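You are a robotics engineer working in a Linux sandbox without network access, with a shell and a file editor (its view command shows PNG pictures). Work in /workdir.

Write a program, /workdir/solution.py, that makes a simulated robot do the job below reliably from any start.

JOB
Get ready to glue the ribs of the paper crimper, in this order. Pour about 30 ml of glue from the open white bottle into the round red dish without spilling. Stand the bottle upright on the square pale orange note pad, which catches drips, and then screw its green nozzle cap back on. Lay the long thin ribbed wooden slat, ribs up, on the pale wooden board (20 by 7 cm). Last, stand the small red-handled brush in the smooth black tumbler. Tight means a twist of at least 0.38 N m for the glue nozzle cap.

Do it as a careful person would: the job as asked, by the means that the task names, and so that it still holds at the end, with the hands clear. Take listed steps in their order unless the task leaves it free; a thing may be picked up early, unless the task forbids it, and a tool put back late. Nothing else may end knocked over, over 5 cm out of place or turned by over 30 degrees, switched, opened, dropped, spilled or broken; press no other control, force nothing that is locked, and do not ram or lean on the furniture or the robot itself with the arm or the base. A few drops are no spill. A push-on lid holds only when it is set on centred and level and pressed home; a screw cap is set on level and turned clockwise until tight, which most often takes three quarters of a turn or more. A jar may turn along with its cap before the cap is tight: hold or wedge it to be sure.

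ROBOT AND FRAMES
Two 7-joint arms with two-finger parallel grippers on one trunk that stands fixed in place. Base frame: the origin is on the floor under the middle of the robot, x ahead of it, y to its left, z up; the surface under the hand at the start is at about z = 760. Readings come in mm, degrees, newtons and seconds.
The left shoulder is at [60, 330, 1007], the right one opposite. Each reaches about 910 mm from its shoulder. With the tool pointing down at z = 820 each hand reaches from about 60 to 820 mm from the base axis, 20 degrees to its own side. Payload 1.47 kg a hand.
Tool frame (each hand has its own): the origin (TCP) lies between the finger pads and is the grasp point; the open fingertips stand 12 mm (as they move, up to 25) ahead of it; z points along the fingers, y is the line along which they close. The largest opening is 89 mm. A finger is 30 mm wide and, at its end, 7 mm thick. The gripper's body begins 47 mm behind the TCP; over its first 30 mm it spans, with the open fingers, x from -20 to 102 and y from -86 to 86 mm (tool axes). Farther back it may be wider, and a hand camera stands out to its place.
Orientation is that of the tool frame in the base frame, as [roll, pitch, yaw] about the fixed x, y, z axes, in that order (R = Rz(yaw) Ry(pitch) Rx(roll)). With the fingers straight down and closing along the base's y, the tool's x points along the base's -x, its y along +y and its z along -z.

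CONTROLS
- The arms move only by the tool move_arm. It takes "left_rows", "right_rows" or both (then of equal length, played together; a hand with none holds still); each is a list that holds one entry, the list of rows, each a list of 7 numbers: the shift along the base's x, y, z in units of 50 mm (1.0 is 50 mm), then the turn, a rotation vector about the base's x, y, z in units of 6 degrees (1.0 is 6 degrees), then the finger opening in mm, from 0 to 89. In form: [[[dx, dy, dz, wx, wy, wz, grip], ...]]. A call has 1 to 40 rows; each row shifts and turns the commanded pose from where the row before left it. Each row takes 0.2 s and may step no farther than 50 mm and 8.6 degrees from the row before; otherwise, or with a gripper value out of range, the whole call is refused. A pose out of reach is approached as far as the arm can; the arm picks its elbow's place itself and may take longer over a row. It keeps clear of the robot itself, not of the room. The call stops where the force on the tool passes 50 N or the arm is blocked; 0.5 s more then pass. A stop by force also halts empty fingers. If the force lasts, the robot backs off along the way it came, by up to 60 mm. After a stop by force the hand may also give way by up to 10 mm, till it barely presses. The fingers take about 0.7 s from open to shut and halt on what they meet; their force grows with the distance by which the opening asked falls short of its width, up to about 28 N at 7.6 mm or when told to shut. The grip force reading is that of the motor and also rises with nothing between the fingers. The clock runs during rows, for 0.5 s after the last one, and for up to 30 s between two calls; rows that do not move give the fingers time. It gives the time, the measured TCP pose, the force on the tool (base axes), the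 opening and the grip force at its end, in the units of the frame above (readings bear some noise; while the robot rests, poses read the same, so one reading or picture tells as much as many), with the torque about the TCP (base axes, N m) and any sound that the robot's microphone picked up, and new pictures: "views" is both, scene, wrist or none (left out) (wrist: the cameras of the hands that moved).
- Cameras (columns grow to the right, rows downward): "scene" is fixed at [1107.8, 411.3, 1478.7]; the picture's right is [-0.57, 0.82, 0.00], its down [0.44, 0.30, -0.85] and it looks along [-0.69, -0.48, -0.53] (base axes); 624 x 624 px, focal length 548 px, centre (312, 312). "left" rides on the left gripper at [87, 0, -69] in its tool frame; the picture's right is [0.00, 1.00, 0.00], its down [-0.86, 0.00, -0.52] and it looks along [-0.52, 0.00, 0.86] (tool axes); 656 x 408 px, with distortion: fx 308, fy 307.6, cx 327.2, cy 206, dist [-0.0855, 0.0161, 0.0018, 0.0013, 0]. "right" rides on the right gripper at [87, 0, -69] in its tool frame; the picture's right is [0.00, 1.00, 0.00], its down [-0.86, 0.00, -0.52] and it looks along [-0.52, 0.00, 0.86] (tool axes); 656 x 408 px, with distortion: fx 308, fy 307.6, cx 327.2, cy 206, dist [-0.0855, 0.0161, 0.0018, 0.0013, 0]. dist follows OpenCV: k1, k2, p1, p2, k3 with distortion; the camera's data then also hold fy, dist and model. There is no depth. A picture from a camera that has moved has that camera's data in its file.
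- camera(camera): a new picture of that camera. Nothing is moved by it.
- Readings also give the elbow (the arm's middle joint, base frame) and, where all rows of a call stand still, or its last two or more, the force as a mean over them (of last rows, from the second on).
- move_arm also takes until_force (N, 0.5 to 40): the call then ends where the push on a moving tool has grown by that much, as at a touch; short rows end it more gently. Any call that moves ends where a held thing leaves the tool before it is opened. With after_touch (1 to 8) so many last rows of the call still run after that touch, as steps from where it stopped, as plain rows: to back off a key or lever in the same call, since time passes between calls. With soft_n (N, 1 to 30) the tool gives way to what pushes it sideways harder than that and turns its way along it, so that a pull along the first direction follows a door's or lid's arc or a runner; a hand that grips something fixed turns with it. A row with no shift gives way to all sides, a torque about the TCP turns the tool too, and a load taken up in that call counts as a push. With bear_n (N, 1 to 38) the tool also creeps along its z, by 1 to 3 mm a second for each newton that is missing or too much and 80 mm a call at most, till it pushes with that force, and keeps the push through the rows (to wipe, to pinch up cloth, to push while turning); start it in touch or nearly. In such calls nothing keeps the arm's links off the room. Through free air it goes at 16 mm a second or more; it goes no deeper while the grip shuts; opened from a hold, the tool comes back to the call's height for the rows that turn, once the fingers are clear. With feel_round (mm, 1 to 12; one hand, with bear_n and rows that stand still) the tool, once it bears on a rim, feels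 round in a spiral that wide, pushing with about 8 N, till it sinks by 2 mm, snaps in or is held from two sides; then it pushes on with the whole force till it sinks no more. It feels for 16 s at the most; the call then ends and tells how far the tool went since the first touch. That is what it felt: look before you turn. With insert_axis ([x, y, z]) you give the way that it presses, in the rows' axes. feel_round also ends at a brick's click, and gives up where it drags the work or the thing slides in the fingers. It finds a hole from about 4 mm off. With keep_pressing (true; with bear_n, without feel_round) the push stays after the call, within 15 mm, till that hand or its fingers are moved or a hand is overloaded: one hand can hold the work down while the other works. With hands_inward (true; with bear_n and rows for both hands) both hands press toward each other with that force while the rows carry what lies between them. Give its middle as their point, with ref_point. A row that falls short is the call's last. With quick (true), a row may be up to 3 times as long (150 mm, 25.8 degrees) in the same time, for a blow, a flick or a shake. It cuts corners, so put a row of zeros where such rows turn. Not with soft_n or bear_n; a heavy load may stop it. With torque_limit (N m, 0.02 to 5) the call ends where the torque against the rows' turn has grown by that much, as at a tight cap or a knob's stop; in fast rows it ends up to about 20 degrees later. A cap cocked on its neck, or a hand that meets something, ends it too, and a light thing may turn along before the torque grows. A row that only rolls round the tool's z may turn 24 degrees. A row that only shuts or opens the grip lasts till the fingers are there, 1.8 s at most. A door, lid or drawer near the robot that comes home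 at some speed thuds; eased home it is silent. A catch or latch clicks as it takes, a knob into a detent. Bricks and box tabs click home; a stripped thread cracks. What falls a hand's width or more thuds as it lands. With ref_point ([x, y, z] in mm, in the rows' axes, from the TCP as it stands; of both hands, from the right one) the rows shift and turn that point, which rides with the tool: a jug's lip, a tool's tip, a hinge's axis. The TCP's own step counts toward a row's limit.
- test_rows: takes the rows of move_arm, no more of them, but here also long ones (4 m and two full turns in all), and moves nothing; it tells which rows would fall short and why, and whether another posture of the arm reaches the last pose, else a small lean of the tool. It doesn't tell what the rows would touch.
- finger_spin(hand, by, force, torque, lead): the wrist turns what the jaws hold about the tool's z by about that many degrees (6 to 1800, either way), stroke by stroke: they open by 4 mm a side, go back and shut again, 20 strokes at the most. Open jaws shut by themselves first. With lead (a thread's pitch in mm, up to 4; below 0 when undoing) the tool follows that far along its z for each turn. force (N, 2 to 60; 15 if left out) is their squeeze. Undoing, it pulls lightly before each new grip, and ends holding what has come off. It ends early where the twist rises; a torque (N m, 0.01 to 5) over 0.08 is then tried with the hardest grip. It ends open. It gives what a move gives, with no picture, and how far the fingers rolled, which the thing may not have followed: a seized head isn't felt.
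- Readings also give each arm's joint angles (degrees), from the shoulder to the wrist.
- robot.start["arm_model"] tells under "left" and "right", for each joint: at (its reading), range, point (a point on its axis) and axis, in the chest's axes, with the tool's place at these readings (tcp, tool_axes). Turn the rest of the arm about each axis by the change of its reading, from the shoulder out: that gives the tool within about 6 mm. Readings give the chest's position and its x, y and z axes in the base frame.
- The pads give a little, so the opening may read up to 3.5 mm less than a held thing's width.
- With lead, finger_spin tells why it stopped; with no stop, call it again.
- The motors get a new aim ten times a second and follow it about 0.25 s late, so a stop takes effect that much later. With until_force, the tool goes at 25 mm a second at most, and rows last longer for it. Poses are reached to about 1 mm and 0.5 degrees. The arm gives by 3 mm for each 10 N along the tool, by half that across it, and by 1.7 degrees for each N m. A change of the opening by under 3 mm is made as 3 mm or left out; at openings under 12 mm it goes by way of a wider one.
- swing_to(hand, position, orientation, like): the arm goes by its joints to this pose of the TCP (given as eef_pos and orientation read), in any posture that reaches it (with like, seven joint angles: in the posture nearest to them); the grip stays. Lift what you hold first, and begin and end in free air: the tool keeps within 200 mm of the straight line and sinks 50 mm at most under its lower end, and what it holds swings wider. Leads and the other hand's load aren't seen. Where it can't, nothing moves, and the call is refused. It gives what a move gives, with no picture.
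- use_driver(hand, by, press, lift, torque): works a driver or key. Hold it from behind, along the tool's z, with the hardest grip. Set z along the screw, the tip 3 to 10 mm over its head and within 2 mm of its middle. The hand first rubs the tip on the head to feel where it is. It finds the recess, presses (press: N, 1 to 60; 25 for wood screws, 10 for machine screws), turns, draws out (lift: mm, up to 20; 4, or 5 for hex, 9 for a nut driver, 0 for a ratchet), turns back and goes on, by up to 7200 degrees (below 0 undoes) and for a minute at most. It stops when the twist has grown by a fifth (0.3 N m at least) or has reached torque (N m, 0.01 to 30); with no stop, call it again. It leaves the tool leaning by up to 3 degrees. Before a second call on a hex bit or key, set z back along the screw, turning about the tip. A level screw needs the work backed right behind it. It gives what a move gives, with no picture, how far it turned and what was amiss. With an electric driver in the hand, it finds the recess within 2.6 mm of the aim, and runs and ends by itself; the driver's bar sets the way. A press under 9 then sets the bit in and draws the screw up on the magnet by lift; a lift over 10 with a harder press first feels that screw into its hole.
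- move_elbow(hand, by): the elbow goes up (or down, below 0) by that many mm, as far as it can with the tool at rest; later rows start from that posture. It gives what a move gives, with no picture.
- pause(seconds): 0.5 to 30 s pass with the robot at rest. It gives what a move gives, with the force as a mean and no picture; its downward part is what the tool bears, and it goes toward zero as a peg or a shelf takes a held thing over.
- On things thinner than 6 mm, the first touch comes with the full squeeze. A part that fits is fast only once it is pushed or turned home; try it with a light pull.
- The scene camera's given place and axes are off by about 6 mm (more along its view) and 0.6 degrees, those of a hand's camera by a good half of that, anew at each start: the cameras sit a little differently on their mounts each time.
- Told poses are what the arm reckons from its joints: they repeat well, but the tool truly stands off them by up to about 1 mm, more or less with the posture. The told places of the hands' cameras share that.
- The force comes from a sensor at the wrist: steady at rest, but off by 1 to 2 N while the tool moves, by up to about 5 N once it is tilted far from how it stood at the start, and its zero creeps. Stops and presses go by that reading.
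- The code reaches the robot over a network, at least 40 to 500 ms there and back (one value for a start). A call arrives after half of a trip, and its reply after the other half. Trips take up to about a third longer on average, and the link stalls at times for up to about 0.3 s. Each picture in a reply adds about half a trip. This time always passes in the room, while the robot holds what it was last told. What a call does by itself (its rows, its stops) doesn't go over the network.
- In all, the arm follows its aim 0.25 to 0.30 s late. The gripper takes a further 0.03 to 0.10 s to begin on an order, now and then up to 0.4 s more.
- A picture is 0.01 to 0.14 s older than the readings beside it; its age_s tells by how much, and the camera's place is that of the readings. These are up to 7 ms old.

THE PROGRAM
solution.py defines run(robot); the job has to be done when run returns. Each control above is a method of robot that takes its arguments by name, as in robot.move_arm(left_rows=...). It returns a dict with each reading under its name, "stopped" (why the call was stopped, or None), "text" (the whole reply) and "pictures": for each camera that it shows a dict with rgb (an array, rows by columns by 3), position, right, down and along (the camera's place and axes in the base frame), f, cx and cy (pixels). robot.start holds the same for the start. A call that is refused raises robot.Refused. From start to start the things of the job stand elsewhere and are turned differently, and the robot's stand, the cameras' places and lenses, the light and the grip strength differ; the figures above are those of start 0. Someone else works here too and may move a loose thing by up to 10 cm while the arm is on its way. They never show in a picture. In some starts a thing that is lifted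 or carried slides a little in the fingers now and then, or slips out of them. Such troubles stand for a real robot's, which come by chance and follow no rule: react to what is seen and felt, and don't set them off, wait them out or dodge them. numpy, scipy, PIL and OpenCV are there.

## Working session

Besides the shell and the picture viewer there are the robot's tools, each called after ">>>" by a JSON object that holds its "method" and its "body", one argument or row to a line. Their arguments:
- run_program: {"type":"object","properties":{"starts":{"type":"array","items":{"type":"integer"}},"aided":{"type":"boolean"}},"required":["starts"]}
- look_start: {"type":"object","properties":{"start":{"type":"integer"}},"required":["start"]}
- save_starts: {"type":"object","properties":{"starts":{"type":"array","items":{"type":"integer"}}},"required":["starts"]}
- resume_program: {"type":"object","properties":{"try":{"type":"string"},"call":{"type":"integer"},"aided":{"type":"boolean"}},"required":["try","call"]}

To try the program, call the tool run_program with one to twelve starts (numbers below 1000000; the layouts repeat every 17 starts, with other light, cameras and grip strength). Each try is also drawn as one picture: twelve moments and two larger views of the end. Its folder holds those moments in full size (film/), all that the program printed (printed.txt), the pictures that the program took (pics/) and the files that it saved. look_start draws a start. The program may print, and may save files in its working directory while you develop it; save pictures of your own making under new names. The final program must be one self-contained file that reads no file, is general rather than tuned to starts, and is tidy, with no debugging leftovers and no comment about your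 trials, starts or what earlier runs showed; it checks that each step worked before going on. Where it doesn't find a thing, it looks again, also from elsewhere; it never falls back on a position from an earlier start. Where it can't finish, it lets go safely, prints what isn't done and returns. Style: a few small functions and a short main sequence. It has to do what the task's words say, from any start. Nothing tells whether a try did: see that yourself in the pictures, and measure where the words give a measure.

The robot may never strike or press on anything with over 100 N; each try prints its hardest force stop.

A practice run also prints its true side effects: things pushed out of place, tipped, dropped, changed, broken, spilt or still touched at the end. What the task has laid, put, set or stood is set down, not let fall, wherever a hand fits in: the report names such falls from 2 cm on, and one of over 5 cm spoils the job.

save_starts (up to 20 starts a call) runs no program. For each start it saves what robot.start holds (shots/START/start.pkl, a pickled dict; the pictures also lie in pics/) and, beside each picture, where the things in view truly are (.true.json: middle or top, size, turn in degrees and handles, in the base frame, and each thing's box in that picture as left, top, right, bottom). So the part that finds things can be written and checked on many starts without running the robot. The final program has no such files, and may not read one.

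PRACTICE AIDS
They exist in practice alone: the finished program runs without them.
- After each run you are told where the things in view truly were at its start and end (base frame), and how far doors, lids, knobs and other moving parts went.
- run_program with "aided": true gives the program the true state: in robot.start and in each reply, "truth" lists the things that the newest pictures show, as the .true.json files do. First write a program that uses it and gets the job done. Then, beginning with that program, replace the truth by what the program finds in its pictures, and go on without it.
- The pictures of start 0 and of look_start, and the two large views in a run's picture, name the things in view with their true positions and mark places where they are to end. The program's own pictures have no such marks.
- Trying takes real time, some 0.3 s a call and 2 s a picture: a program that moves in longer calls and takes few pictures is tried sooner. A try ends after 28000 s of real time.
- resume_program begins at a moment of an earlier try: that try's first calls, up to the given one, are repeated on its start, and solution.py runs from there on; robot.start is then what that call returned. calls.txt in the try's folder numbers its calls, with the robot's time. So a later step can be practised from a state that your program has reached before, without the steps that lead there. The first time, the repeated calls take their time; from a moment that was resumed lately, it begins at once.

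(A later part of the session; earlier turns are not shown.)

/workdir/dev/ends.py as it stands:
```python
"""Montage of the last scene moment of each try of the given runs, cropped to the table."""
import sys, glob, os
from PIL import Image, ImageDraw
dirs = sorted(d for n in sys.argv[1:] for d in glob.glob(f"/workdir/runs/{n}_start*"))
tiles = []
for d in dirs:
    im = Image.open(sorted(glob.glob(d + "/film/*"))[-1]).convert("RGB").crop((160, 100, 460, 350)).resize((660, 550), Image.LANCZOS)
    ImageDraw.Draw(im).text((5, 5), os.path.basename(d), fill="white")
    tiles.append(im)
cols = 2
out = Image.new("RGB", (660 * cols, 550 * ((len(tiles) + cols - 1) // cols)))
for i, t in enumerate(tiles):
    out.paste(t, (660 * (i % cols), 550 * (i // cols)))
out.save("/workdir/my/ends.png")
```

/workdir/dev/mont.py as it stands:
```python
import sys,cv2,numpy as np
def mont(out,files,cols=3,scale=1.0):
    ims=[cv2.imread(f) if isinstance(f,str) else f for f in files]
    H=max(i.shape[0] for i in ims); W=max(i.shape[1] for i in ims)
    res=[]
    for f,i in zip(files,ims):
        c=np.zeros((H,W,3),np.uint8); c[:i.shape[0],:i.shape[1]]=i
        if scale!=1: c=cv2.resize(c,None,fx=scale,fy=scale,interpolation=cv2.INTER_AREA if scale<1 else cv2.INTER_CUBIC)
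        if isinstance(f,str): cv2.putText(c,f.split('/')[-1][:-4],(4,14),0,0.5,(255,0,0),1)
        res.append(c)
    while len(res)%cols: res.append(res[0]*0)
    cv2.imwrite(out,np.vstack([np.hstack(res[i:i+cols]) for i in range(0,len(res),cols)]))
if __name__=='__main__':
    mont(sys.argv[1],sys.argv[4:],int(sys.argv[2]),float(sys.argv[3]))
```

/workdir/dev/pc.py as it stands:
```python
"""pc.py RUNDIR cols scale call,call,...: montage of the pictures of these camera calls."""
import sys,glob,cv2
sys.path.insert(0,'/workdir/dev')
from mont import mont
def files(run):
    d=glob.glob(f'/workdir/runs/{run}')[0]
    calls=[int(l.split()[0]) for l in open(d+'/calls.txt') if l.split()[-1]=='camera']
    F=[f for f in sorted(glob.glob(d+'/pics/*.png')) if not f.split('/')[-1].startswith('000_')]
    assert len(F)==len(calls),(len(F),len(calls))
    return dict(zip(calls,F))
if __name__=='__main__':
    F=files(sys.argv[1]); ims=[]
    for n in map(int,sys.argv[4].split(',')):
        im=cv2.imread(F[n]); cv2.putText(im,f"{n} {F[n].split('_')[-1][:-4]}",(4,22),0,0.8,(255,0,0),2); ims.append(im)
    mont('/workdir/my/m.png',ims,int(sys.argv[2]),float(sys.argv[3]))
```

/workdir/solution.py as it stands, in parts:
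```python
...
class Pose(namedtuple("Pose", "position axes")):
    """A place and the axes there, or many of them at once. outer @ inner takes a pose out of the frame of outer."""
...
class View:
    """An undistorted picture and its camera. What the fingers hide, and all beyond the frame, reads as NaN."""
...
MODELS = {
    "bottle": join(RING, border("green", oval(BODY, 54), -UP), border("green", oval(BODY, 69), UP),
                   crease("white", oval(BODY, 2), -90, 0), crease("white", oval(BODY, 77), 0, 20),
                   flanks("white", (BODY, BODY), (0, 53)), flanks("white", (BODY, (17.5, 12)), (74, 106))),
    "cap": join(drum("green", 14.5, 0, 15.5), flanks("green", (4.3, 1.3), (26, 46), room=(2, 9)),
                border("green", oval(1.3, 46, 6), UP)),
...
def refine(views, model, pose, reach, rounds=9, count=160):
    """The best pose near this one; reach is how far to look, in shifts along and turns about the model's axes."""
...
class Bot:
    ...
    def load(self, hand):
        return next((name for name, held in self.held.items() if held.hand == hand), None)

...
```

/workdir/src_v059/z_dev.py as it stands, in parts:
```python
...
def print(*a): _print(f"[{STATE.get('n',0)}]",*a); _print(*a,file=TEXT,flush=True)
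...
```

View /workdir/my/ends.png

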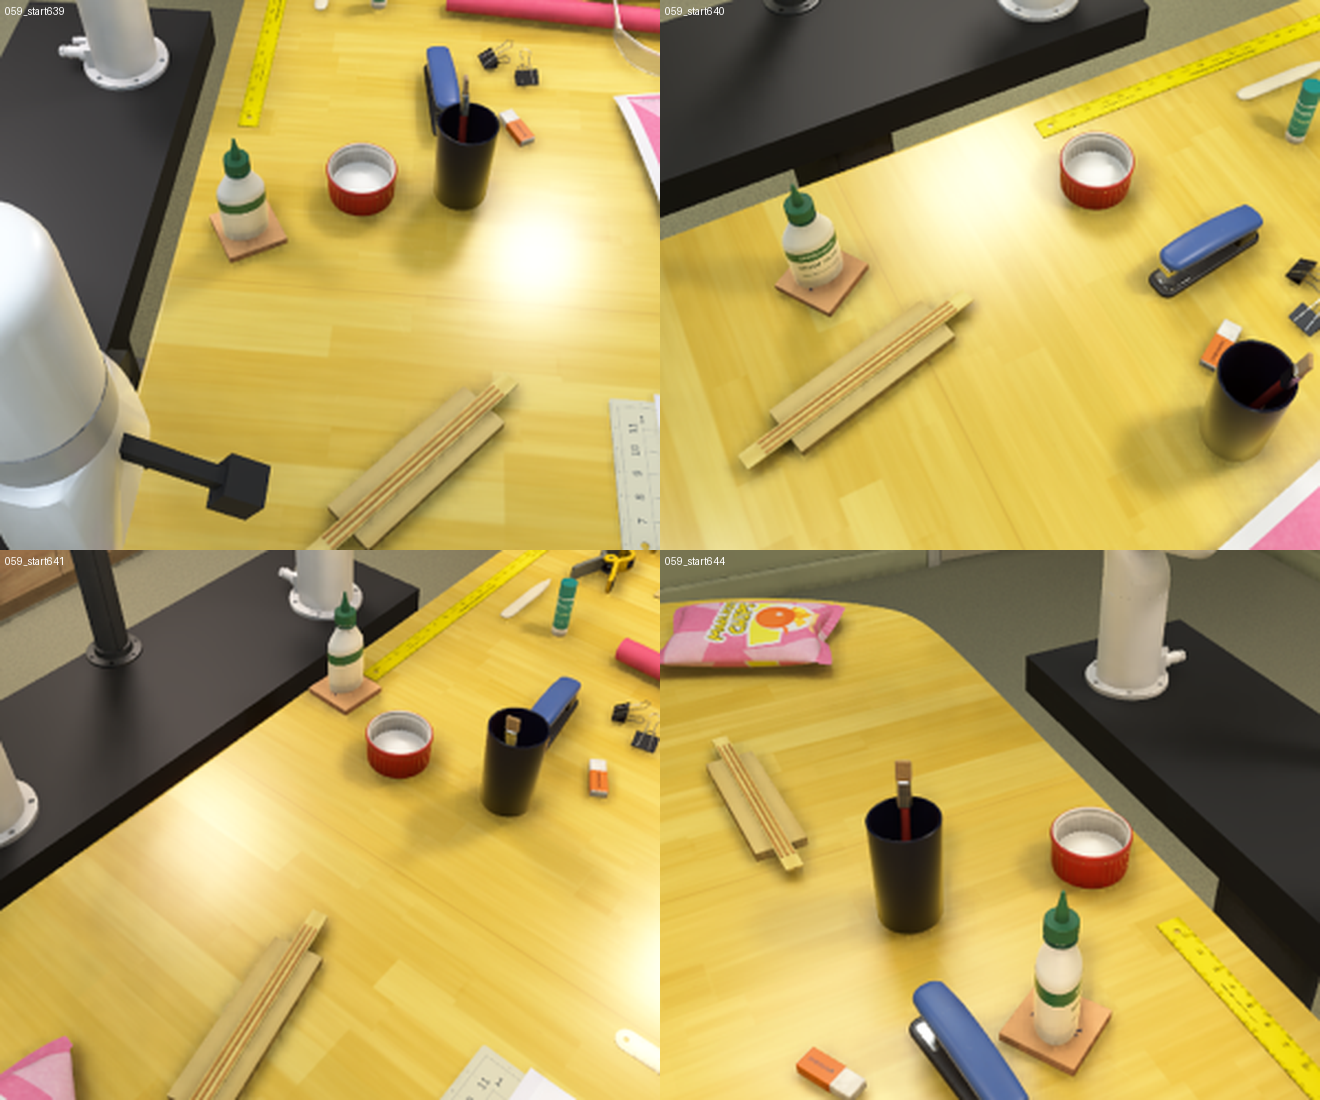

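>>> {"method": "run_program", "body": {
  "starts": [642,643,645,646]
}}

```text
start 642: the program ran to its end; ended at 516 s after 318 calls; force stops 0; side effects: none; picture: runs/060_start642/film.png
truly, at the start (base frame, mm): white glue bottle middle [304.0, -15.0, 823.0], turned 128.0 degrees; glue dish middle [416.0, 204.0, 783.0], turned 39.0 degrees; sticky notes middle [400.0, 50.0, 765.0], turned 90.0 degrees; three-rib crimper slat middle [668.0, -140.0, 762.0], turned 84.0 degrees; scrap board middle [541.0, -76.0, 766.0], turned -119.0 degrees; glue brush middle [403.0, -375.0, 765.0], turned -25.0 degrees; black tumbler middle [709.0, 72.0, 823.0], turned -21.0 degrees; glue nozzle cap middle [410.0, -50.0, 783.0], turned 90.0 degrees; stapler arm middle [535.0, 272.0, 801.0], turned to -0.0 degrees (shut 0.0, open 9.0)
truly, at the end (base frame, mm): white glue bottle middle [405.0, 48.0, 833.0], turned 118.0 degrees; glue dish middle [416.0, 204.0, 783.0], turned 39.0 degrees; sticky notes middle [400.0, 50.0, 765.0], turned 90.0 degrees; three-rib crimper slat middle [542.0, -74.0, 774.0], turned 60.0 degrees; scrap board middle [541.0, -76.0, 766.0], turned -119.0 degrees; glue brush middle [714.0, 90.0, 847.0], turned 66.0 degrees; black tumbler middle [709.0, 72.0, 823.0], turned -21.0 degrees; glue stick cap middle [430.0, 480.0, 842.0], turned 90.0 degrees; glue stick middle [430.0, 480.0, 804.0], turned 90.0 degrees; bone folder middle [340.0, 530.0, 763.0], turned 90.0 degrees; finished prop bag middle [500.0, -600.0, 783.0]; yardstick middle [270.0, 650.0, 761.0], turned 90.0 degrees; spring clamp arm middle [382.0, 699.0, 773.0], turned to -0.0 degrees (shut 0.0, open 36.0); spring clamp middle [413.0, 695.0,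 773.0], turned 90.0 degrees; stapler arm middle [535.0, 272.0, 801.0], turned to -0.0 degrees (shut 0.0, open 9.0); stapler middle [535.0, 270.0, 776.0], turned 98.0 degrees
truly, parts that move: stapler arm turns from 0 (shut) to 9 (open) degrees: -0 at the start, -0 to -0 on the way, -0 at the end; binder clip handle turns from 0 (shut) to 42 (open) degrees: -0 at the start, -0 to -0 on the way, -0 at the end; binder clip handle turns from 0 (shut) to 42 (open) degrees: -0 at the start, -0 to -0 on the way, -0 at the end; left glasses arm turns from 0 (shut) to 72 (open) degrees: 0 at the start, 0 to 0 on the way, 0 at the end; binder clip handle turns from 0 (shut) to 42 (open) degrees: -0 at the start, -0 to -0 on the way, -0 at the end; spring clamp arm turns from 0 (shut) to 36 (open) degrees: -0 at the start, -0 to -0 on the way, -0 at the end
Done, with about 31 ml of glue in the dish.

start 643: the program ran to its end; ended at 604 s after 368 calls; force stops 0; side effects: none; picture: runs/060_start643/film.png
truly, at the start (base frame, mm): white glue bottle middle [593.0, -48.0, 823.0], turned 74.0 degrees; glue dish middle [410.0, 331.0, 783.0], turned -155.0 degrees; sticky notes middle [349.0, 40.0, 765.0], turned -31.0 degrees; three-rib crimper slat middle [669.0, -172.0, 762.0], turned -100.0 degrees; scrap board middle [581.0, -327.0, 766.0], turned -86.0 degrees; glue brush middle [350.0, -214.0, 765.0], turned -165.0 degrees; black tumbler middle [651.0, 127.0, 823.0], turned -93.0 degrees; glue nozzle cap middle [410.0, -50.0, 783.0], turned 90.0 degrees; stapler arm middle [535.0, 272.0, 801.0], turned to -0.0 degrees (shut 0.0, open 9.0)
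truly, at the end (base frame, mm): white glue bottle middle [349.0, 41.0, 833.0], turned 58.0 degrees; glue dish middle [410.0, 331.0, 783.0], turned -155.0 degrees; sticky notes middle [350.0, 40.0, 765.0], turned -31.0 degrees; three-rib crimper slat middle [583.0, -324.0, 774.0], turned 93.0 degrees; scrap board middle [581.0, -327.0, 766.0], turned -86.0 degrees; glue brush middle [645.0, 143.0, 847.0], turned 117.0 degrees; black tumbler middle [651.0, 127.0, 823.0], turned -93.0 degrees; glue stick cap middle [430.0, 480.0, 842.0], turned 90.0 degrees; glue stick middle [430.0, 480.0, 804.0], turned 90.0 degrees; bone folder middle [340.0, 530.0, 763.0], turned 90.0 degrees; finished prop bag middle [500.0, -600.0, 783.0]; yardstick middle [270.0, 650.0, 761.0], turned 90.0 degrees; spring clamp arm middle [382.0, 699.0, 773.0], turned to -0.0 degrees (shut 0.0, open 36.0); spring clamp middle [413.0, 695.0, 773.0], turned 90.0 degrees; stapler arm middle [535.0, 272.0, 801.0], turned to -0.0 degrees (shut 0.0, open 9.0); stapler middle [535.0, 270.0, 776.0], turned 98.0 degrees
truly, parts that move: stapler arm turns from 0 (shut) to 9 (open) degrees: -0 at the start, -0 to -0 on the way, -0 at the end; binder clip handle turns from 0 (shut) to 42 (open) degrees: -0 at the start, -0 to -0 on the way, -0 at the end; binder clip handle turns from 0 (shut) to 42 (open) degrees: -0 at the start, -0 to -0 on the way, -0 at the end; left glasses arm turns from 0 (shut) to 72 (open) degrees: 0 at the start, 0 to 0 on the way, 0 at the end; spring clamp arm turns from 0 (shut) to 36 (open) degrees: -0 at the start, -0 to -0 on the way, -0 at the end; binder clip handle turns from 0 (shut) to 42 (open) degrees: -0 at the start, -0 to -0 on the way, -0 at the end
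Beginning again: the bottle slipped.
Done, with about 32 ml of glue in the dish.

start 645: the program ran to its end; ended at 566 s after 319 calls; force stops 0; side effects: none; picture: runs/060_start645/film.png
truly, at the start (base frame, mm): white glue bottle middle [317.0, 163.0, 823.0], turned -121.0 degrees; glue dish middle [381.0, 357.0, 783.0], turned 130.0 degrees; sticky notes middle [442.0, 186.0, 765.0], turned -23.0 degrees; three-rib crimper slat middle [651.0, -223.0, 762.0], turned 99.0 degrees; scrap board middle [528.0, -243.0, 766.0], turned 109.0 degrees; glue brush middle [319.0, -284.0, 765.0], turned -76.0 degrees; black tumbler middle [578.0, 127.0, 823.0], turned -180.0 degrees; glue nozzle cap middle [410.0, 0.0, 783.0], turned 90.0 degrees; stapler arm middle [535.0, 321.0, 801.0], turned to -0.0 degrees (shut 0.0, open 9.0); stapler middle [535.0, 320.0, 776.0], turned 98.0 degrees
truly, at the end (base frame, mm): white glue bottle middle [447.0, 179.0, 833.0], turned -95.0 degrees; glue dish middle [381.0, 357.0, 783.0], turned 130.0 degrees; sticky notes middle [443.0, 186.0, 765.0], turned -23.0 degrees; three-rib crimper slat middle [527.0, -245.0, 774.0], turned 109.0 degrees; scrap board middle [528.0, -243.0, 766.0], turned 109.0 degrees; glue brush middle [596.0, 135.0, 847.0], turned 16.0 degrees; black tumbler middle [578.0, 127.0, 823.0], turned -180.0 degrees; glue stick cap middle [430.0, 530.0, 842.0], turned 90.0 degrees; glue stick middle [430.0, 530.0, 804.0], turned 90.0 degrees; bone folder middle [340.0, 580.0, 763.0], turned 90.0 degrees; finished prop bag middle [500.0, -550.0, 783.0]; glue nozzle cap middle [447.0, 179.0, 907.0], turned -174.0 degrees; yardstick middle [270.0, 700.0, 761.0], turned 90.0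 degrees; stapler arm middle [535.0, 321.0, 801.0], turned to -0.0 degrees (shut 0.0, open 9.0); spring clamp arm middle [382.0, 749.0, 773.0], turned to -0.0 degrees (shut 0.0, open 36.0); spring clamp middle [413.0, 745.0, 773.0], turned 90.0 degrees
truly, parts that move: stapler arm turns from 0 (shut) to 9 (open) degrees: -0 at the start, -0 to -0 on the way, -0 at the end; binder clip handle turns from 0 (shut) to 42 (open) degrees: -0 at the start, -0 to -0 on the way, -0 at the end; binder clip handle turns from 0 (shut) to 42 (open) degrees: -0 at the start, -0 to -0 on the way, -0 at the end; spring clamp arm turns from 0 (shut) to 36 (open) degrees: -0 at the start, -0 to -0 on the way, -0 at the end; binder clip handle turns from 0 (shut) to 42 (open) degrees: -0 at the start, -0 to -0 on the way, -0 at the end
Done, with about 30 ml of glue in the dish.

start 646: the program ran to its end; ended at 761 s after 402 calls; force stops 0; side effects: none; picture: runs/060_start646/film.png
truly, at the start (base frame, mm): white glue bottle middle [504.0, 28.0, 823.0], turned -41.0 degrees; glue dish middle [281.0, 25.0, 783.0], turned 44.0 degrees; sticky notes middle [420.0, 133.0, 765.0], turned 2.0 degrees; three-rib crimper slat middle [708.0, -301.0, 762.0], turned 87.0 degrees; scrap board middle [561.0, -150.0, 766.0], turned 101.0 degrees; glue brush middle [276.0, -163.0, 765.0], turned -72.0 degrees; black tumbler middle [413.0, 241.0, 823.0], turned 23.0 degrees; stapler arm middle [535.0, 272.0, 801.0], turned to -0.0 degrees (shut 0.0, open 9.0); glue nozzle cap middle [410.0, -50.0, 783.0], turned 90.0 degrees; stapler middle [535.0, 270.0, 776.0], turned 98.0 degrees; glue stick cap middle [430.0, 480.0, 842.0], turned 90.0 degrees
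truly, at the end (base frame, mm): white glue bottle middle [420.0, 137.0, 833.0], turned -90.0 degrees; glue dish middle [281.0, 25.0, 783.0], turned 44.0 degrees; sticky notes middle [420.0, 133.0, 765.0], turned 2.0 degrees; three-rib crimper slat middle [559.0, -149.0, 774.0], turned -79.0 degrees; scrap board middle [561.0, -150.0, 766.0], turned 101.0 degrees; glue brush middle [470.0, 210.0, 847.0], turned -58.0 degrees; black tumbler middle [462.0, 225.0, 823.0], turned 23.0 degrees; glue stick cap middle [430.0, 480.0, 842.0], turned 90.0 degrees; glue stick middle [430.0, 480.0, 804.0], turned 90.0 degrees; bone folder middle [340.0, 530.0, 763.0], turned 90.0 degrees; finished prop bag middle [500.0, -600.0, 783.0]; yardstick middle [270.0, 650.0, 761.0], turned 90.0 degrees; spring clamp arm middle [382.0, 699.0, 773.0], turned to -0.0 degrees (shut 0.0, open 36.0); spring clamp middle [413.0, 695.0, 773.0], turned 90.0 degrees; glue nozzle cap middle [420.0, 137.0, 907.0], turned -172.0 degrees; stapler arm middle [535.0, 272.0, 801.0], turned to -0.0 degrees (shut 0.0, open 9.0)
truly, parts that move: stapler arm turns from 0 (shut) to 9 (open) degrees: -0 at the start, -0 to -0 on the way, -0 at the end; binder clip handle turns from 0 (shut) to 42 (open) degrees: -0 at the start, -0 to -0 on the way, -0 at the end; binder clip handle turns from 0 (shut) to 42 (open) degrees: -0 at the start, -0 to -0 on the way, -0 at the end; left glasses arm turns from 0 (shut) to 72 (open) degrees: 0 at the start, 0 to 0 on the way, 0 at the end; spring clamp arm turns from 0 (shut) to 36 (open) degrees: -0 at the start, -0 to -0 on the way, -0 at the end; binder clip handle turns from 0 (shut) to 42 (open) degrees: -0 at the start, -0 to -0 on the way, -0 at the end
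Beginning again: the pad is not where it was.
Beginning again: the pad is not where it was.
Done, with about 31 ml of glue in the dish.
```

```bash
cd /workdir && python dev/ends.py 060; for s in 646; do echo == $s; awk '{printf "%s:%s ", $1, substr($4,1,4)} END {print ""}' runs/060_start$s/calls.txt | cut -d' ' -f100-402 | fold -w 220; done
```

```text
== 646
100:came 101:move 102:came 103:move 104:came 105:move 106:came 107:move 108:paus 109:move 110:move 111:move 112:move 113:swin 114:came 115:move 116:move 117:move 118:move 119:swin 120:move 121:swin 122:came 123:swin 124:
came 125:swin 126:came 127:swin 128:came 129:swin 130:came 131:swin 132:came 133:swin 134:move 135:move 136:swin 137:came 138:came 139:move 140:move 141:came 142:move 143:move 144:move 145:move 146:swin 147:move 148:move
 149:move 150:move 151:move 152:move 153:move 154:move 155:move 156:swin 157:swin 158:came 159:swin 160:came 161:swin 162:came 163:swin 164:came 165:swin 166:came 167:swin 168:came 169:swin 170:came 171:swin 172:came 173
:swin 174:came 175:swin 176:came 177:swin 178:swin 179:swin 180:came 181:move 182:came 183:move 184:came 185:move 186:came 187:move 188:move 189:move 190:move 191:swin 192:came 193:came 194:move 195:move 196:came 197:mov
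e 198:move 199:swin 200:move 201:move 202:swin 203:swin 204:came 205:swin 206:came 207:swin 208:came 209:swin 210:came 211:swin 212:came 213:swin 214:came 215:swin 216:came 217:swin 218:came 219:swin 220:came 221:swin 22
2:came 223:swin 224:swin 225:swin 226:came 227:move 228:came 229:move 230:came 231:move 232:came 233:move 234:move 235:move 236:move 237:came 238:move 239:came 240:move 241:move 242:move 243:move 244:move 245:move 246:sw
in 247:swin 248:came 249:move 250:came 251:move 252:came 253:move 254:came 255:move 256:move 257:came 258:swin 259:move 260:move 261:move 262:move 263:move 264:move 265:move 266:move 267:move 268:move 269:move 270:move 2
71:move 272:move 273:move 274:move 275:move 276:move 277:move 278:move 279:move 280:swin 281:move 282:move 283:move 284:move 285:swin 286:swin 287:came 288:swin 289:came 290:swin 291:came 292:swin 293:came 294:swin 295:c
ame 296:swin 297:came 298:swin 299:came 300:swin 301:came 302:swin 303:came 304:swin 305:came 306:swin 307:swin 308:swin 309:came 310:move 311:came 312:move 313:came 314:move 315:came 316:move 317:move 318:move 319:move 
320:came 321:move 322:move 323:move 324:move 325:move 326:move 327:move 328:move 329:swin 330:swin 331:came 332:swin 333:came 334:swin 335:came 336:swin 337:came 338:swin 339:came 340:swin 341:came 342:swin 343:came 344:
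swin 345:came 346:swin 347:came 348:swin 349:came 350:swin 351:swin 352:swin 353:came 354:move 355:came 356:move 357:came 358:move 359:came 360:move 361:move 362:move 363:move 364:came 365:move 366:move 367:swin 368:came
 369:came 370:move 371:move 372:move 373:came 374:move 375:move 376:move 377:swin 378:move 379:move 380:swin 381:swin 382:came 383:swin 384:came 385:swin 386:came 387:swin 388:came 389:swin 390:came 391:swin 392:came 393
:swin 394:came 395:swin 396:came 397:swin 398:came 399:swin 400:came 401:swin 402:swin
```

View /workdir/my/ends.png

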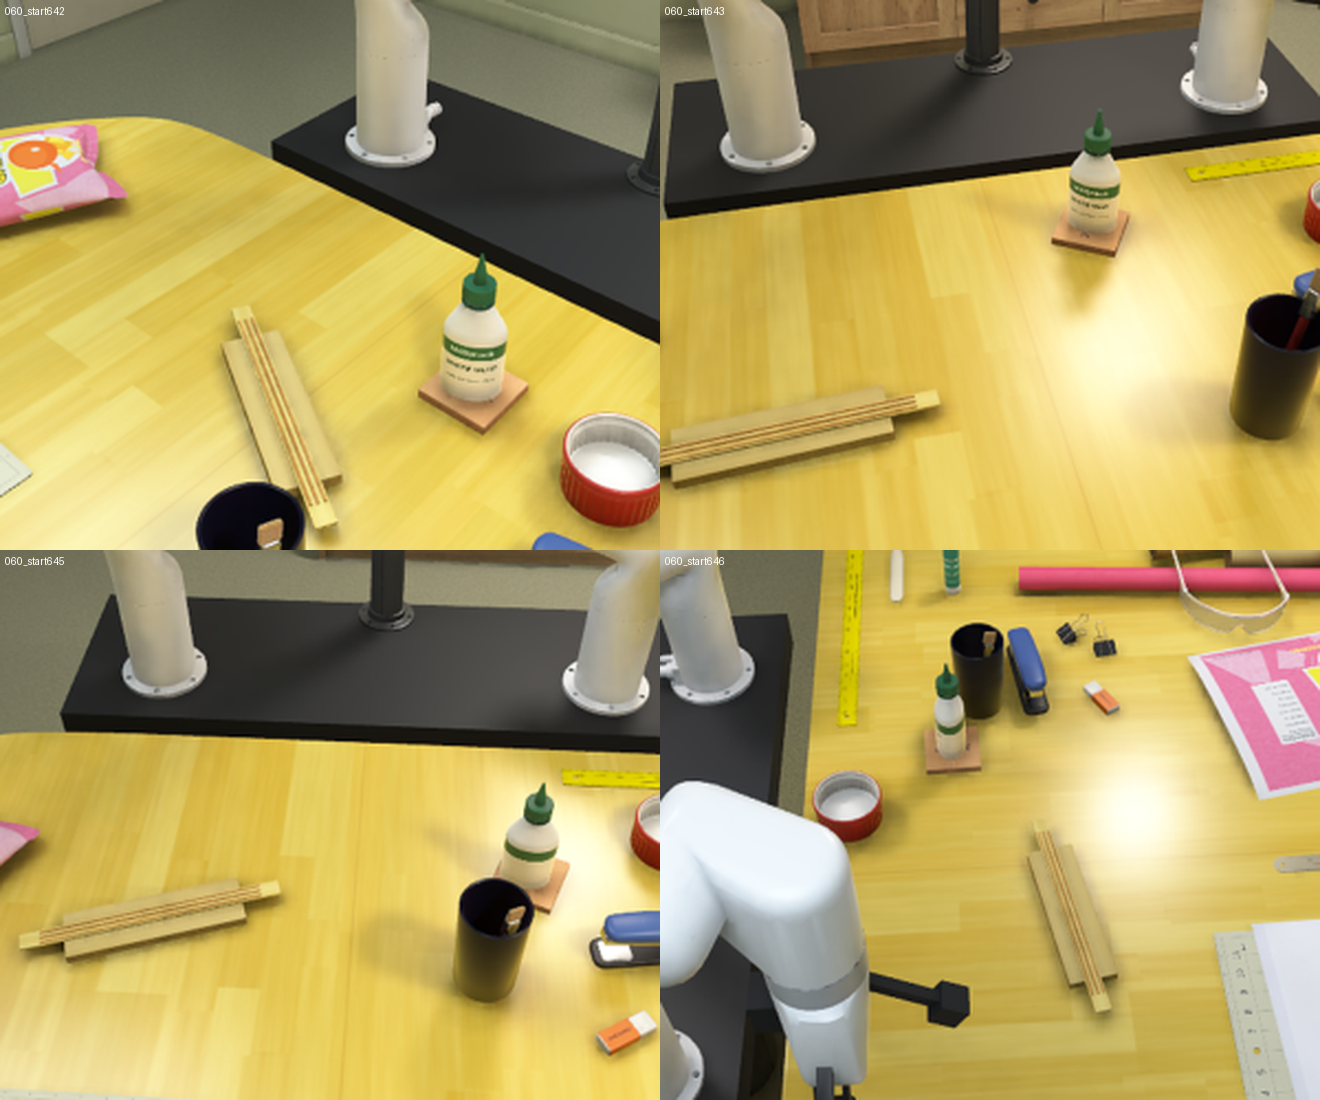

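```bash
cd /workdir && python dev/pc.py 060_start646 3 0.75 6,114,126,137,141,162,192,196,208,291,335,386
```

```text
(no output)
```

View /workdir/my/m.png

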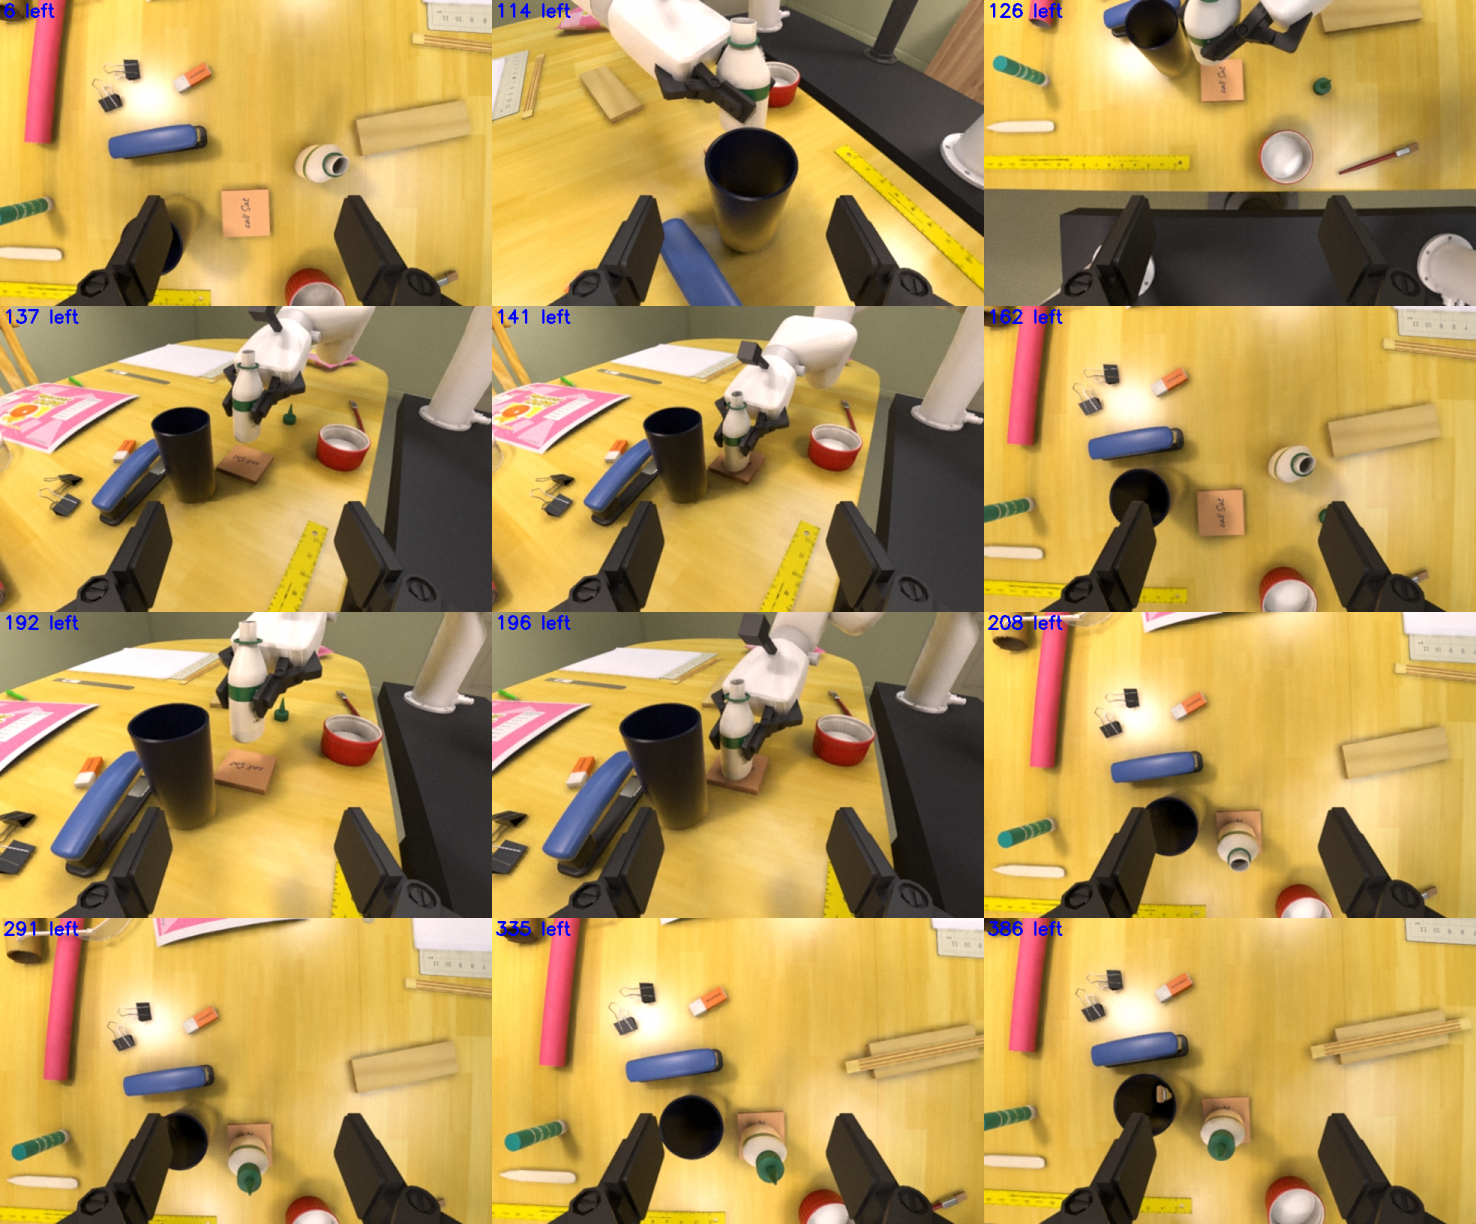

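```bash
cd /workdir && export OMP_NUM_THREADS=1 OPENBLAS_NUM_THREADS=1 && cat > dev/b8.py <<'EOF'
import sys,json,cv2,numpy as np
sys.path.insert(0,'/workdir/dev'); sys.path.insert(0,'/workdir')
from pc import files
import solution as S
F=files('060_start646')
for n in [k for k in F if k<=44]+[106,114]:
    j=json.load(open(F[n][:-4]+'.json')); j['rgb']=cv2.imread(F[n])[...,::-1].astype(np.float32); v=S.View(j,j['position'])
    r=[S.refine([v],S.MODELS['tumbler'],S.Pose(np.array([*p,760.]),np.eye(3)),(6,6,0,0,0,0),6) for p in ((413,241),(462,225))]
    print(n,F[n][-9:-4],np.round(j['position']),'old %.2f/%d new %.2f/%d'%(r[0].score,r[0].count,r[1].score,r[1].count))
EOF
python dev/b8.py; python dev/pc.py 060_start646 3 0.75 14,18,24,26,28,30,34,37,39; sed -n 20,42p runs/060_start646/calls.txt | tr '\n' ';'
```

```text
2 _left [ 681.  169. 1133.] old 0.00/0 new 0.05/2
4 right [ 681. -171. 1135.] old 0.00/0 new 0.00/0
6 _left [ 521.  129. 1133.] old 0.26/28 new 0.02/30
8 right [ 520. -131. 1135.] old 0.04/1 new -0.00/1
10 _left [ 300.  110. 1163.] old 0.46/29 new 0.09/21
12 right [ 300. -111. 1165.] old 0.22/7 new 0.04/8
14 _left [ 420.  289. 1133.] old 0.60/35 new 0.07/32
16 right [ 420. -290. 1135.] old 0.00/0 new 0.00/0
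18 _left [ 520.  478. 1162.] old 0.48/28 new 0.01/28
20 right [ 520. -481. 1165.] old 0.00/0 new 0.00/0
24 right [ 577.  -60. 1119.] old 0.53/27 new 0.01/27
26 right [578. -63. 968.] old 0.11/3 new 0.01/5
28 right [559. -39. 953.] old 0.12/3 new 0.03/5
30 right [541. -17. 940.] old 0.12/3 new 0.01/5
34 right [ 520.    8. 1076.] old 0.54/28 new 0.01/28
37 right [276.  34. 968.] old 0.00/0 new 0.00/0
39 right [278.  33. 927.] old 0.00/0 new 0.00/0
40 right [278.  33. 927.] old 0.00/0 new 0.00/0
42 right [277.  32. 923.] old 0.00/0 new 0.00/0
44 right [278.  34. 921.] old 0.00/0 new 0.00/0
106 right [268.  59. 869.] old 0.00/0 new 0.00/0
114 _left [ 523.  316. 1022.] old 0.01/30 new 0.44/30
20 25.9 s camera;21 27.9 s swing_to;22 29.7 s swing_to;23 62.9 s swing_to;24 63.1 s camera;25 65.3 s move_arm;26 65.5 s camera;27 67.0 s move_arm;28 67.2 s camera;29 68.8 s move_arm;30 69.0 s camera;31 70.5 s move_arm;32 72.4 s move_arm;33 74.3 s move_arm;34 74.5 s camera;35 77.3 s move_arm;36 80.1 s move_arm;37 80.3 s camera;38 81.7 s move_arm;39 81.9 s camera;40 82.3 s camera;41 83.9 s move_arm;42 84.1 s camera;
```

View /workdir/my/m.png

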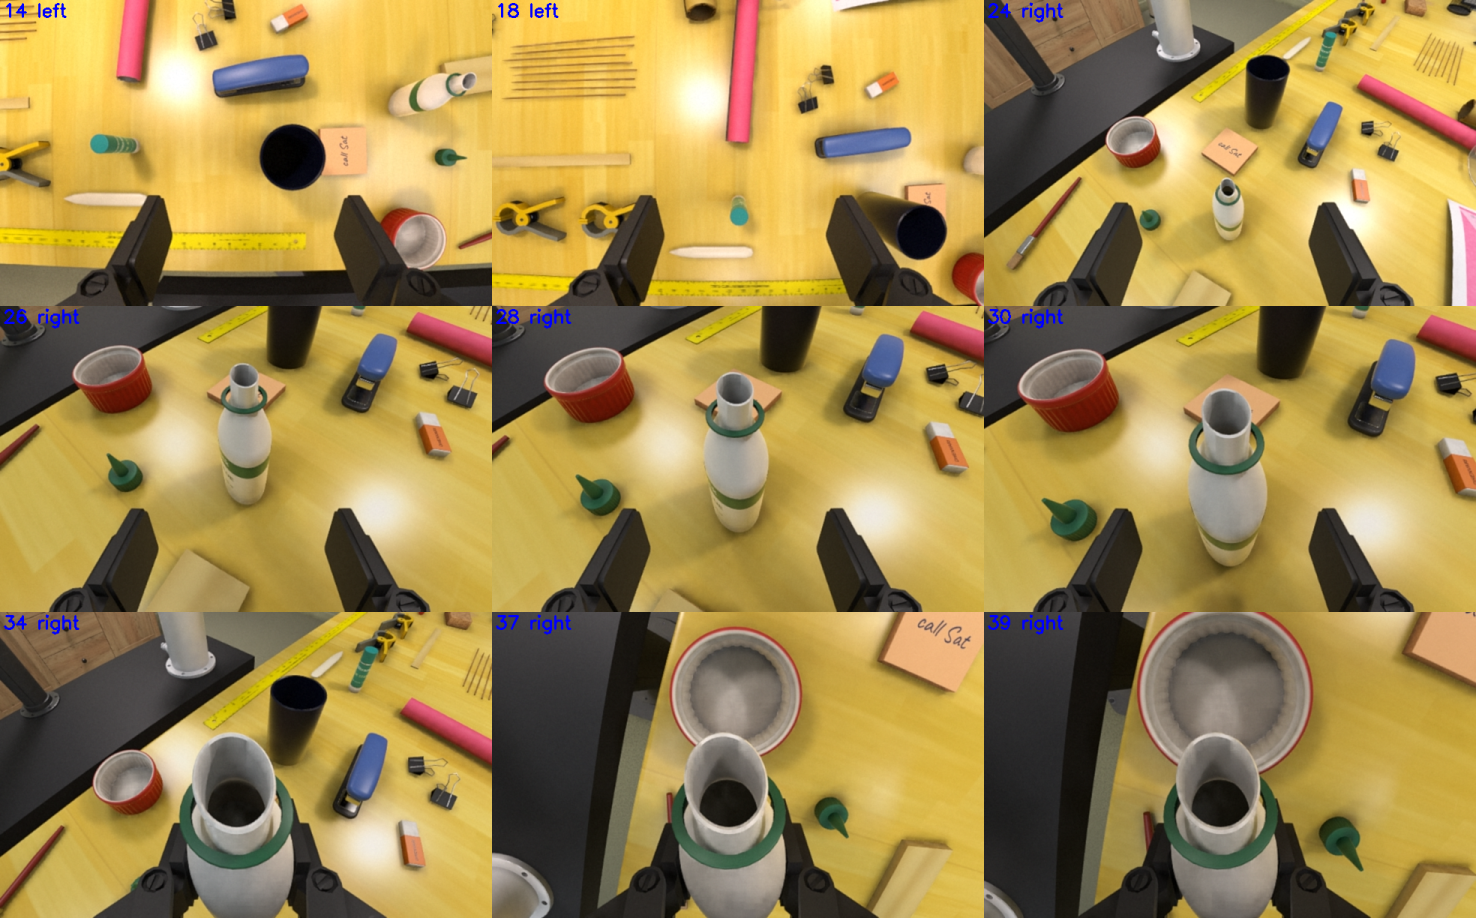

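```bash
cd /workdir && cat > solution.py <<'EOF'
def run(robot):
    s = robot.start
    for k in ("left_eef_pos", "left_orientation", "left_joint angles", "right_eef_pos", "right_orientation", "right_joint angles"):
        print(k, s.get(k))
    r = robot.camera(camera="scene")
    for x in r["truth"]["things"] if isinstance(r["truth"], dict) else r["truth"]:
        if "tumbler" in x["name"]:
            print(x)
EOF
```

```text
(no output)
```

>>> {"method": "resume_program", "body": {
  "try": "060_start646",
  "call": 112,
  "aided": true
}}

```text
start 646: the program ran to its end; ended at 161 s after 1 calls; force stops 0; side effects: glue bottle is still touched; picture: runs/061_start646/film.png
truly, at the start (base frame, mm): white glue bottle middle [504.0, 28.0, 823.0], turned -41.0 degrees; glue dish middle [281.0, 25.0, 783.0], turned 44.0 degrees; sticky notes middle [420.0, 133.0, 765.0], turned 2.0 degrees; three-rib crimper slat middle [708.0, -301.0, 762.0], turned 87.0 degrees; scrap board middle [561.0, -150.0, 766.0], turned 101.0 degrees; glue brush middle [276.0, -163.0, 765.0], turned -72.0 degrees; black tumbler middle [413.0, 241.0, 823.0], turned 23.0 degrees; stapler arm middle [535.0, 272.0, 801.0], turned to -0.0 degrees (shut 0.0, open 9.0); glue nozzle cap middle [410.0, -50.0, 783.0], turned 90.0 degrees; stapler middle [535.0, 270.0, 776.0], turned 98.0 degrees; glue stick cap middle [430.0, 480.0, 842.0], turned 90.0 degrees
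truly, at the end (base frame, mm): white glue bottle middle [417.0, 135.0, 889.0], turned -51.0 degrees; glue dish middle [281.0, 25.0, 783.0], turned 44.0 degrees; sticky notes middle [420.0, 133.0, 765.0], turned 2.0 degrees; three-rib crimper slat middle [708.0, -301.0, 762.0], turned 87.0 degrees; scrap board middle [561.0, -150.0, 766.0], turned 101.0 degrees; glue brush middle [276.0, -163.0, 765.0], turned -72.0 degrees; black tumbler middle [413.0, 241.0, 823.0], turned 23.0 degrees; stapler arm middle [535.0, 272.0, 801.0], turned to -0.0 degrees (shut 0.0, open 9.0); glue nozzle cap middle [410.0, -50.0, 783.0], turned 90.0 degrees; stapler middle [535.0, 270.0, 776.0], turned 98.0 degrees; eraser middle [640.0, 220.0, 766.0], turned 120.0 degrees; glue stick cap middle [430.0, 480.0, 842.0], turned 90.0 degrees; glue stick middle [430.0, 480.0, 804.0], turned 90.0 degrees; binder clip handle middle [611.0, 361.0, 779.0], turned to -0.0 degrees (shut 0.0, open 42.0); binder clip middle [614.0, 362.0, 767.0], turned 110.0 degrees; binder clip handle middle [655.0, 332.0, 779.0], turned to -0.0 degrees (shut 0.0, open 42.0)
truly, parts that move: stapler arm turns from 0 (shut) to 9 (open) degrees: -0 at the start, -0 to -0 on the way, -0 at the end; binder clip handle turns from 0 (shut) to 42 (open) degrees: -0 at the start, -0 to -0 on the way, -0 at the end; binder clip handle turns from 0 (shut) to 42 (open) degrees: -0 at the start, -0 to -0 on the way, -0 at the end; left glasses arm turns from 0 (shut) to 72 (open) degrees: 0 at the start, 0 to 0 on the way, 0 at the end; spring clamp arm turns from 0 (shut) to 36 (open) degrees: -0 at the start, -0 to -0 on the way, -0 at the end; binder clip handle turns from 0 (shut) to 42 (open) degrees: -0 at the start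, -0 to -0 on the way, -0 at the end
left_eef_pos [330.2, 499.1, 1100.0]
left_orientation [-180.0, -0.1, 0.1]
left_joint angles [53.4, -61.2, -43.7, 119.3, -39.7, 108.4, 14.1]
right_eef_pos [416.8, 135.2, 882.2]
right_orientation [-179.6, -65.2, 119.8]
right_joint angles [153.6, -73.2, -104.0, 111.2, -5.4, 36.8, -88.2]
{'name': 'black tumbler', 'centre': [413.0, 241.0, 823.0], 'size': [74.0, 72.0, 125.0], 'yaw': 23.0, 'tilt': 0, 'foot_top_z': [760.0, 885.0]}
```

```bash
cd /workdir && python - <<'EOF'
import sys,json,numpy as np
sys.path.insert(0,'dev')
from pc import files
import solution_v059 as S
j=json.load(open(files('060_start646')[114][:-4]+'.json'))
cam=np.array([j['right'],j['down'],j['along']]).T
m=np.array([[0,1,0],[-0.857,0,-0.515],[-0.515,0,0.857]]).T
R=cam@m.T; p=np.array(j['position'])-R@[87,0,-69]
e=S.Rotation.from_matrix(R).as_euler('xyz',degrees=True); print(p,e)
open('solution.py','w').write(f'''
def show(robot, tag):
    r = robot.camera(camera="scene")
    t = [x for x in (r["truth"]["things"] if isinstance(r["truth"], dict) else r["truth"]) if "tumbler" in x["name"]]
    print(tag, t and (t[0]["centre"], t[0]["yaw"], t[0]["tilt"]))
def run(robot):
    r = robot.swing_to(hand="left", position={(p+[0,0,100]).round(1).tolist()}, orientation={e.round(1).tolist()})
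    show(robot, (r["left_eef_pos"], r["left_joint angles"], r["left_contact_force"]))
    for i in range(5):
        r = robot.move_arm(left_rows=[[[0, 0, -0.2, 0, 0, 0, 89]] * 2], until_force=3)
        show(robot, (r["left_eef_pos"], r["left_contact_force"], r["stopped"]))
    print(r["left_joint angles"])
''')
EOF
```

```text
[505.1535728 284.7901712 917.3496004] [ 179.88992424  -70.77402844 -119.77887197]
```

>>> {"method": "resume_program", "body": {
  "try": "060_start646",
  "call": 112,
  "aided": true
}}

```text
start 646: the program ran to its end; ended at 175 s after 12 calls; force stops 0; side effects: glue bottle is still touched; picture: runs/062_start646/film.png
truly, at the start (base frame, mm): white glue bottle middle [504.0, 28.0, 823.0], turned -41.0 degrees; glue dish middle [281.0, 25.0, 783.0], turned 44.0 degrees; sticky notes middle [420.0, 133.0, 765.0], turned 2.0 degrees; three-rib crimper slat middle [708.0, -301.0, 762.0], turned 87.0 degrees; scrap board middle [561.0, -150.0, 766.0], turned 101.0 degrees; glue brush middle [276.0, -163.0, 765.0], turned -72.0 degrees; black tumbler middle [413.0, 241.0, 823.0], turned 23.0 degrees; stapler arm middle [535.0, 272.0, 801.0], turned to -0.0 degrees (shut 0.0, open 9.0); glue nozzle cap middle [410.0, -50.0, 783.0], turned 90.0 degrees; stapler middle [535.0, 270.0, 776.0], turned 98.0 degrees; glue stick cap middle [430.0, 480.0, 842.0], turned 90.0 degrees
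truly, at the end (base frame, mm): white glue bottle middle [417.0, 135.0, 889.0], turned -51.0 degrees; glue dish middle [281.0, 25.0, 783.0], turned 44.0 degrees; sticky notes middle [420.0, 133.0, 765.0], turned 2.0 degrees; three-rib crimper slat middle [708.0, -301.0, 762.0], turned 87.0 degrees; scrap board middle [561.0, -150.0, 766.0], turned 101.0 degrees; glue brush middle [276.0, -163.0, 765.0], turned -72.0 degrees; black tumbler middle [413.0, 241.0, 823.0], turned 23.0 degrees; stapler arm middle [535.0, 272.0, 801.0], turned to -0.0 degrees (shut 0.0, open 9.0); stapler middle [535.0, 270.0, 776.0], turned 98.0 degrees; binder clip handle middle [611.0, 361.0, 779.0], turned to -0.0 degrees (shut 0.0, open 42.0); binder clip middle [614.0, 362.0, 767.0], turned 110.0 degrees; binder clip handle middle [655.0, 332.0, 779.0], turned to -0.0 degrees (shut 0.0, open 42.0); eraser middle [640.0, 220.0, 766.0], turned 120.0 degrees; glue stick cap middle [430.0, 480.0, 842.0], turned 90.0 degrees; glue stick middle [430.0, 480.0, 804.0], turned 90.0 degrees; bone folder middle [340.0, 530.0, 763.0], turned 90.0 degrees
truly, parts that move: stapler arm turns from 0 (shut) to 9 (open) degrees: -0 at the start, -0 to -0 on the way, -0 at the end; binder clip handle turns from 0 (shut) to 42 (open) degrees: -0 at the start, -0 to -0 on the way, -0 at the end; binder clip handle turns from 0 (shut) to 42 (open) degrees: -0 at the start, -0 to -0 on the way, -0 at the end
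([505.3, 284.1, 1017.1], [-32.6, 31.3, 19.3, 87.2, 40.4, 113.9, -132.3], [-0.4, -0.2, 0.4]) ([413.0, 241.0, 823.0], 23.0, 0)
([504.8, 284.3, 997.3], [-0.4, -0.2, 0.6], None) ([413.0, 241.0, 823.0], 23.0, 0)
([505.1, 284.5, 976.7], [-0.3, -0.2, 0.5], None) ([413.0, 241.0, 823.0], 23.0, 0)
([505.1, 284.6, 957.5], [-0.3, -0.2, 0.5], None) ([413.0, 241.0, 823.0], 23.0, 0)
([504.7, 284.7, 937.0], [-0.6, -0.2, 0.3], None) ([413.0, 241.0, 823.0], 23.0, 0)
([504.6, 284.6, 917.1], [-0.3, -0.3, 0.5], None) ([413.0, 241.0, 823.0], 23.0, 0)
[-31.3, 38.8, 18.1, 91.5, 36.2, 104.9, -140.0]
```

```bash
cd /workdir && cat > solution.py <<'EOF'
def run(robot):
    print(robot.start.get("text"))
    print({k: v for k, v in robot.start.items() if k not in ("pictures", "arm_model", "text", "truth")})
    r = robot.camera(camera="scene")
EOF
```

```text
(no output)
```

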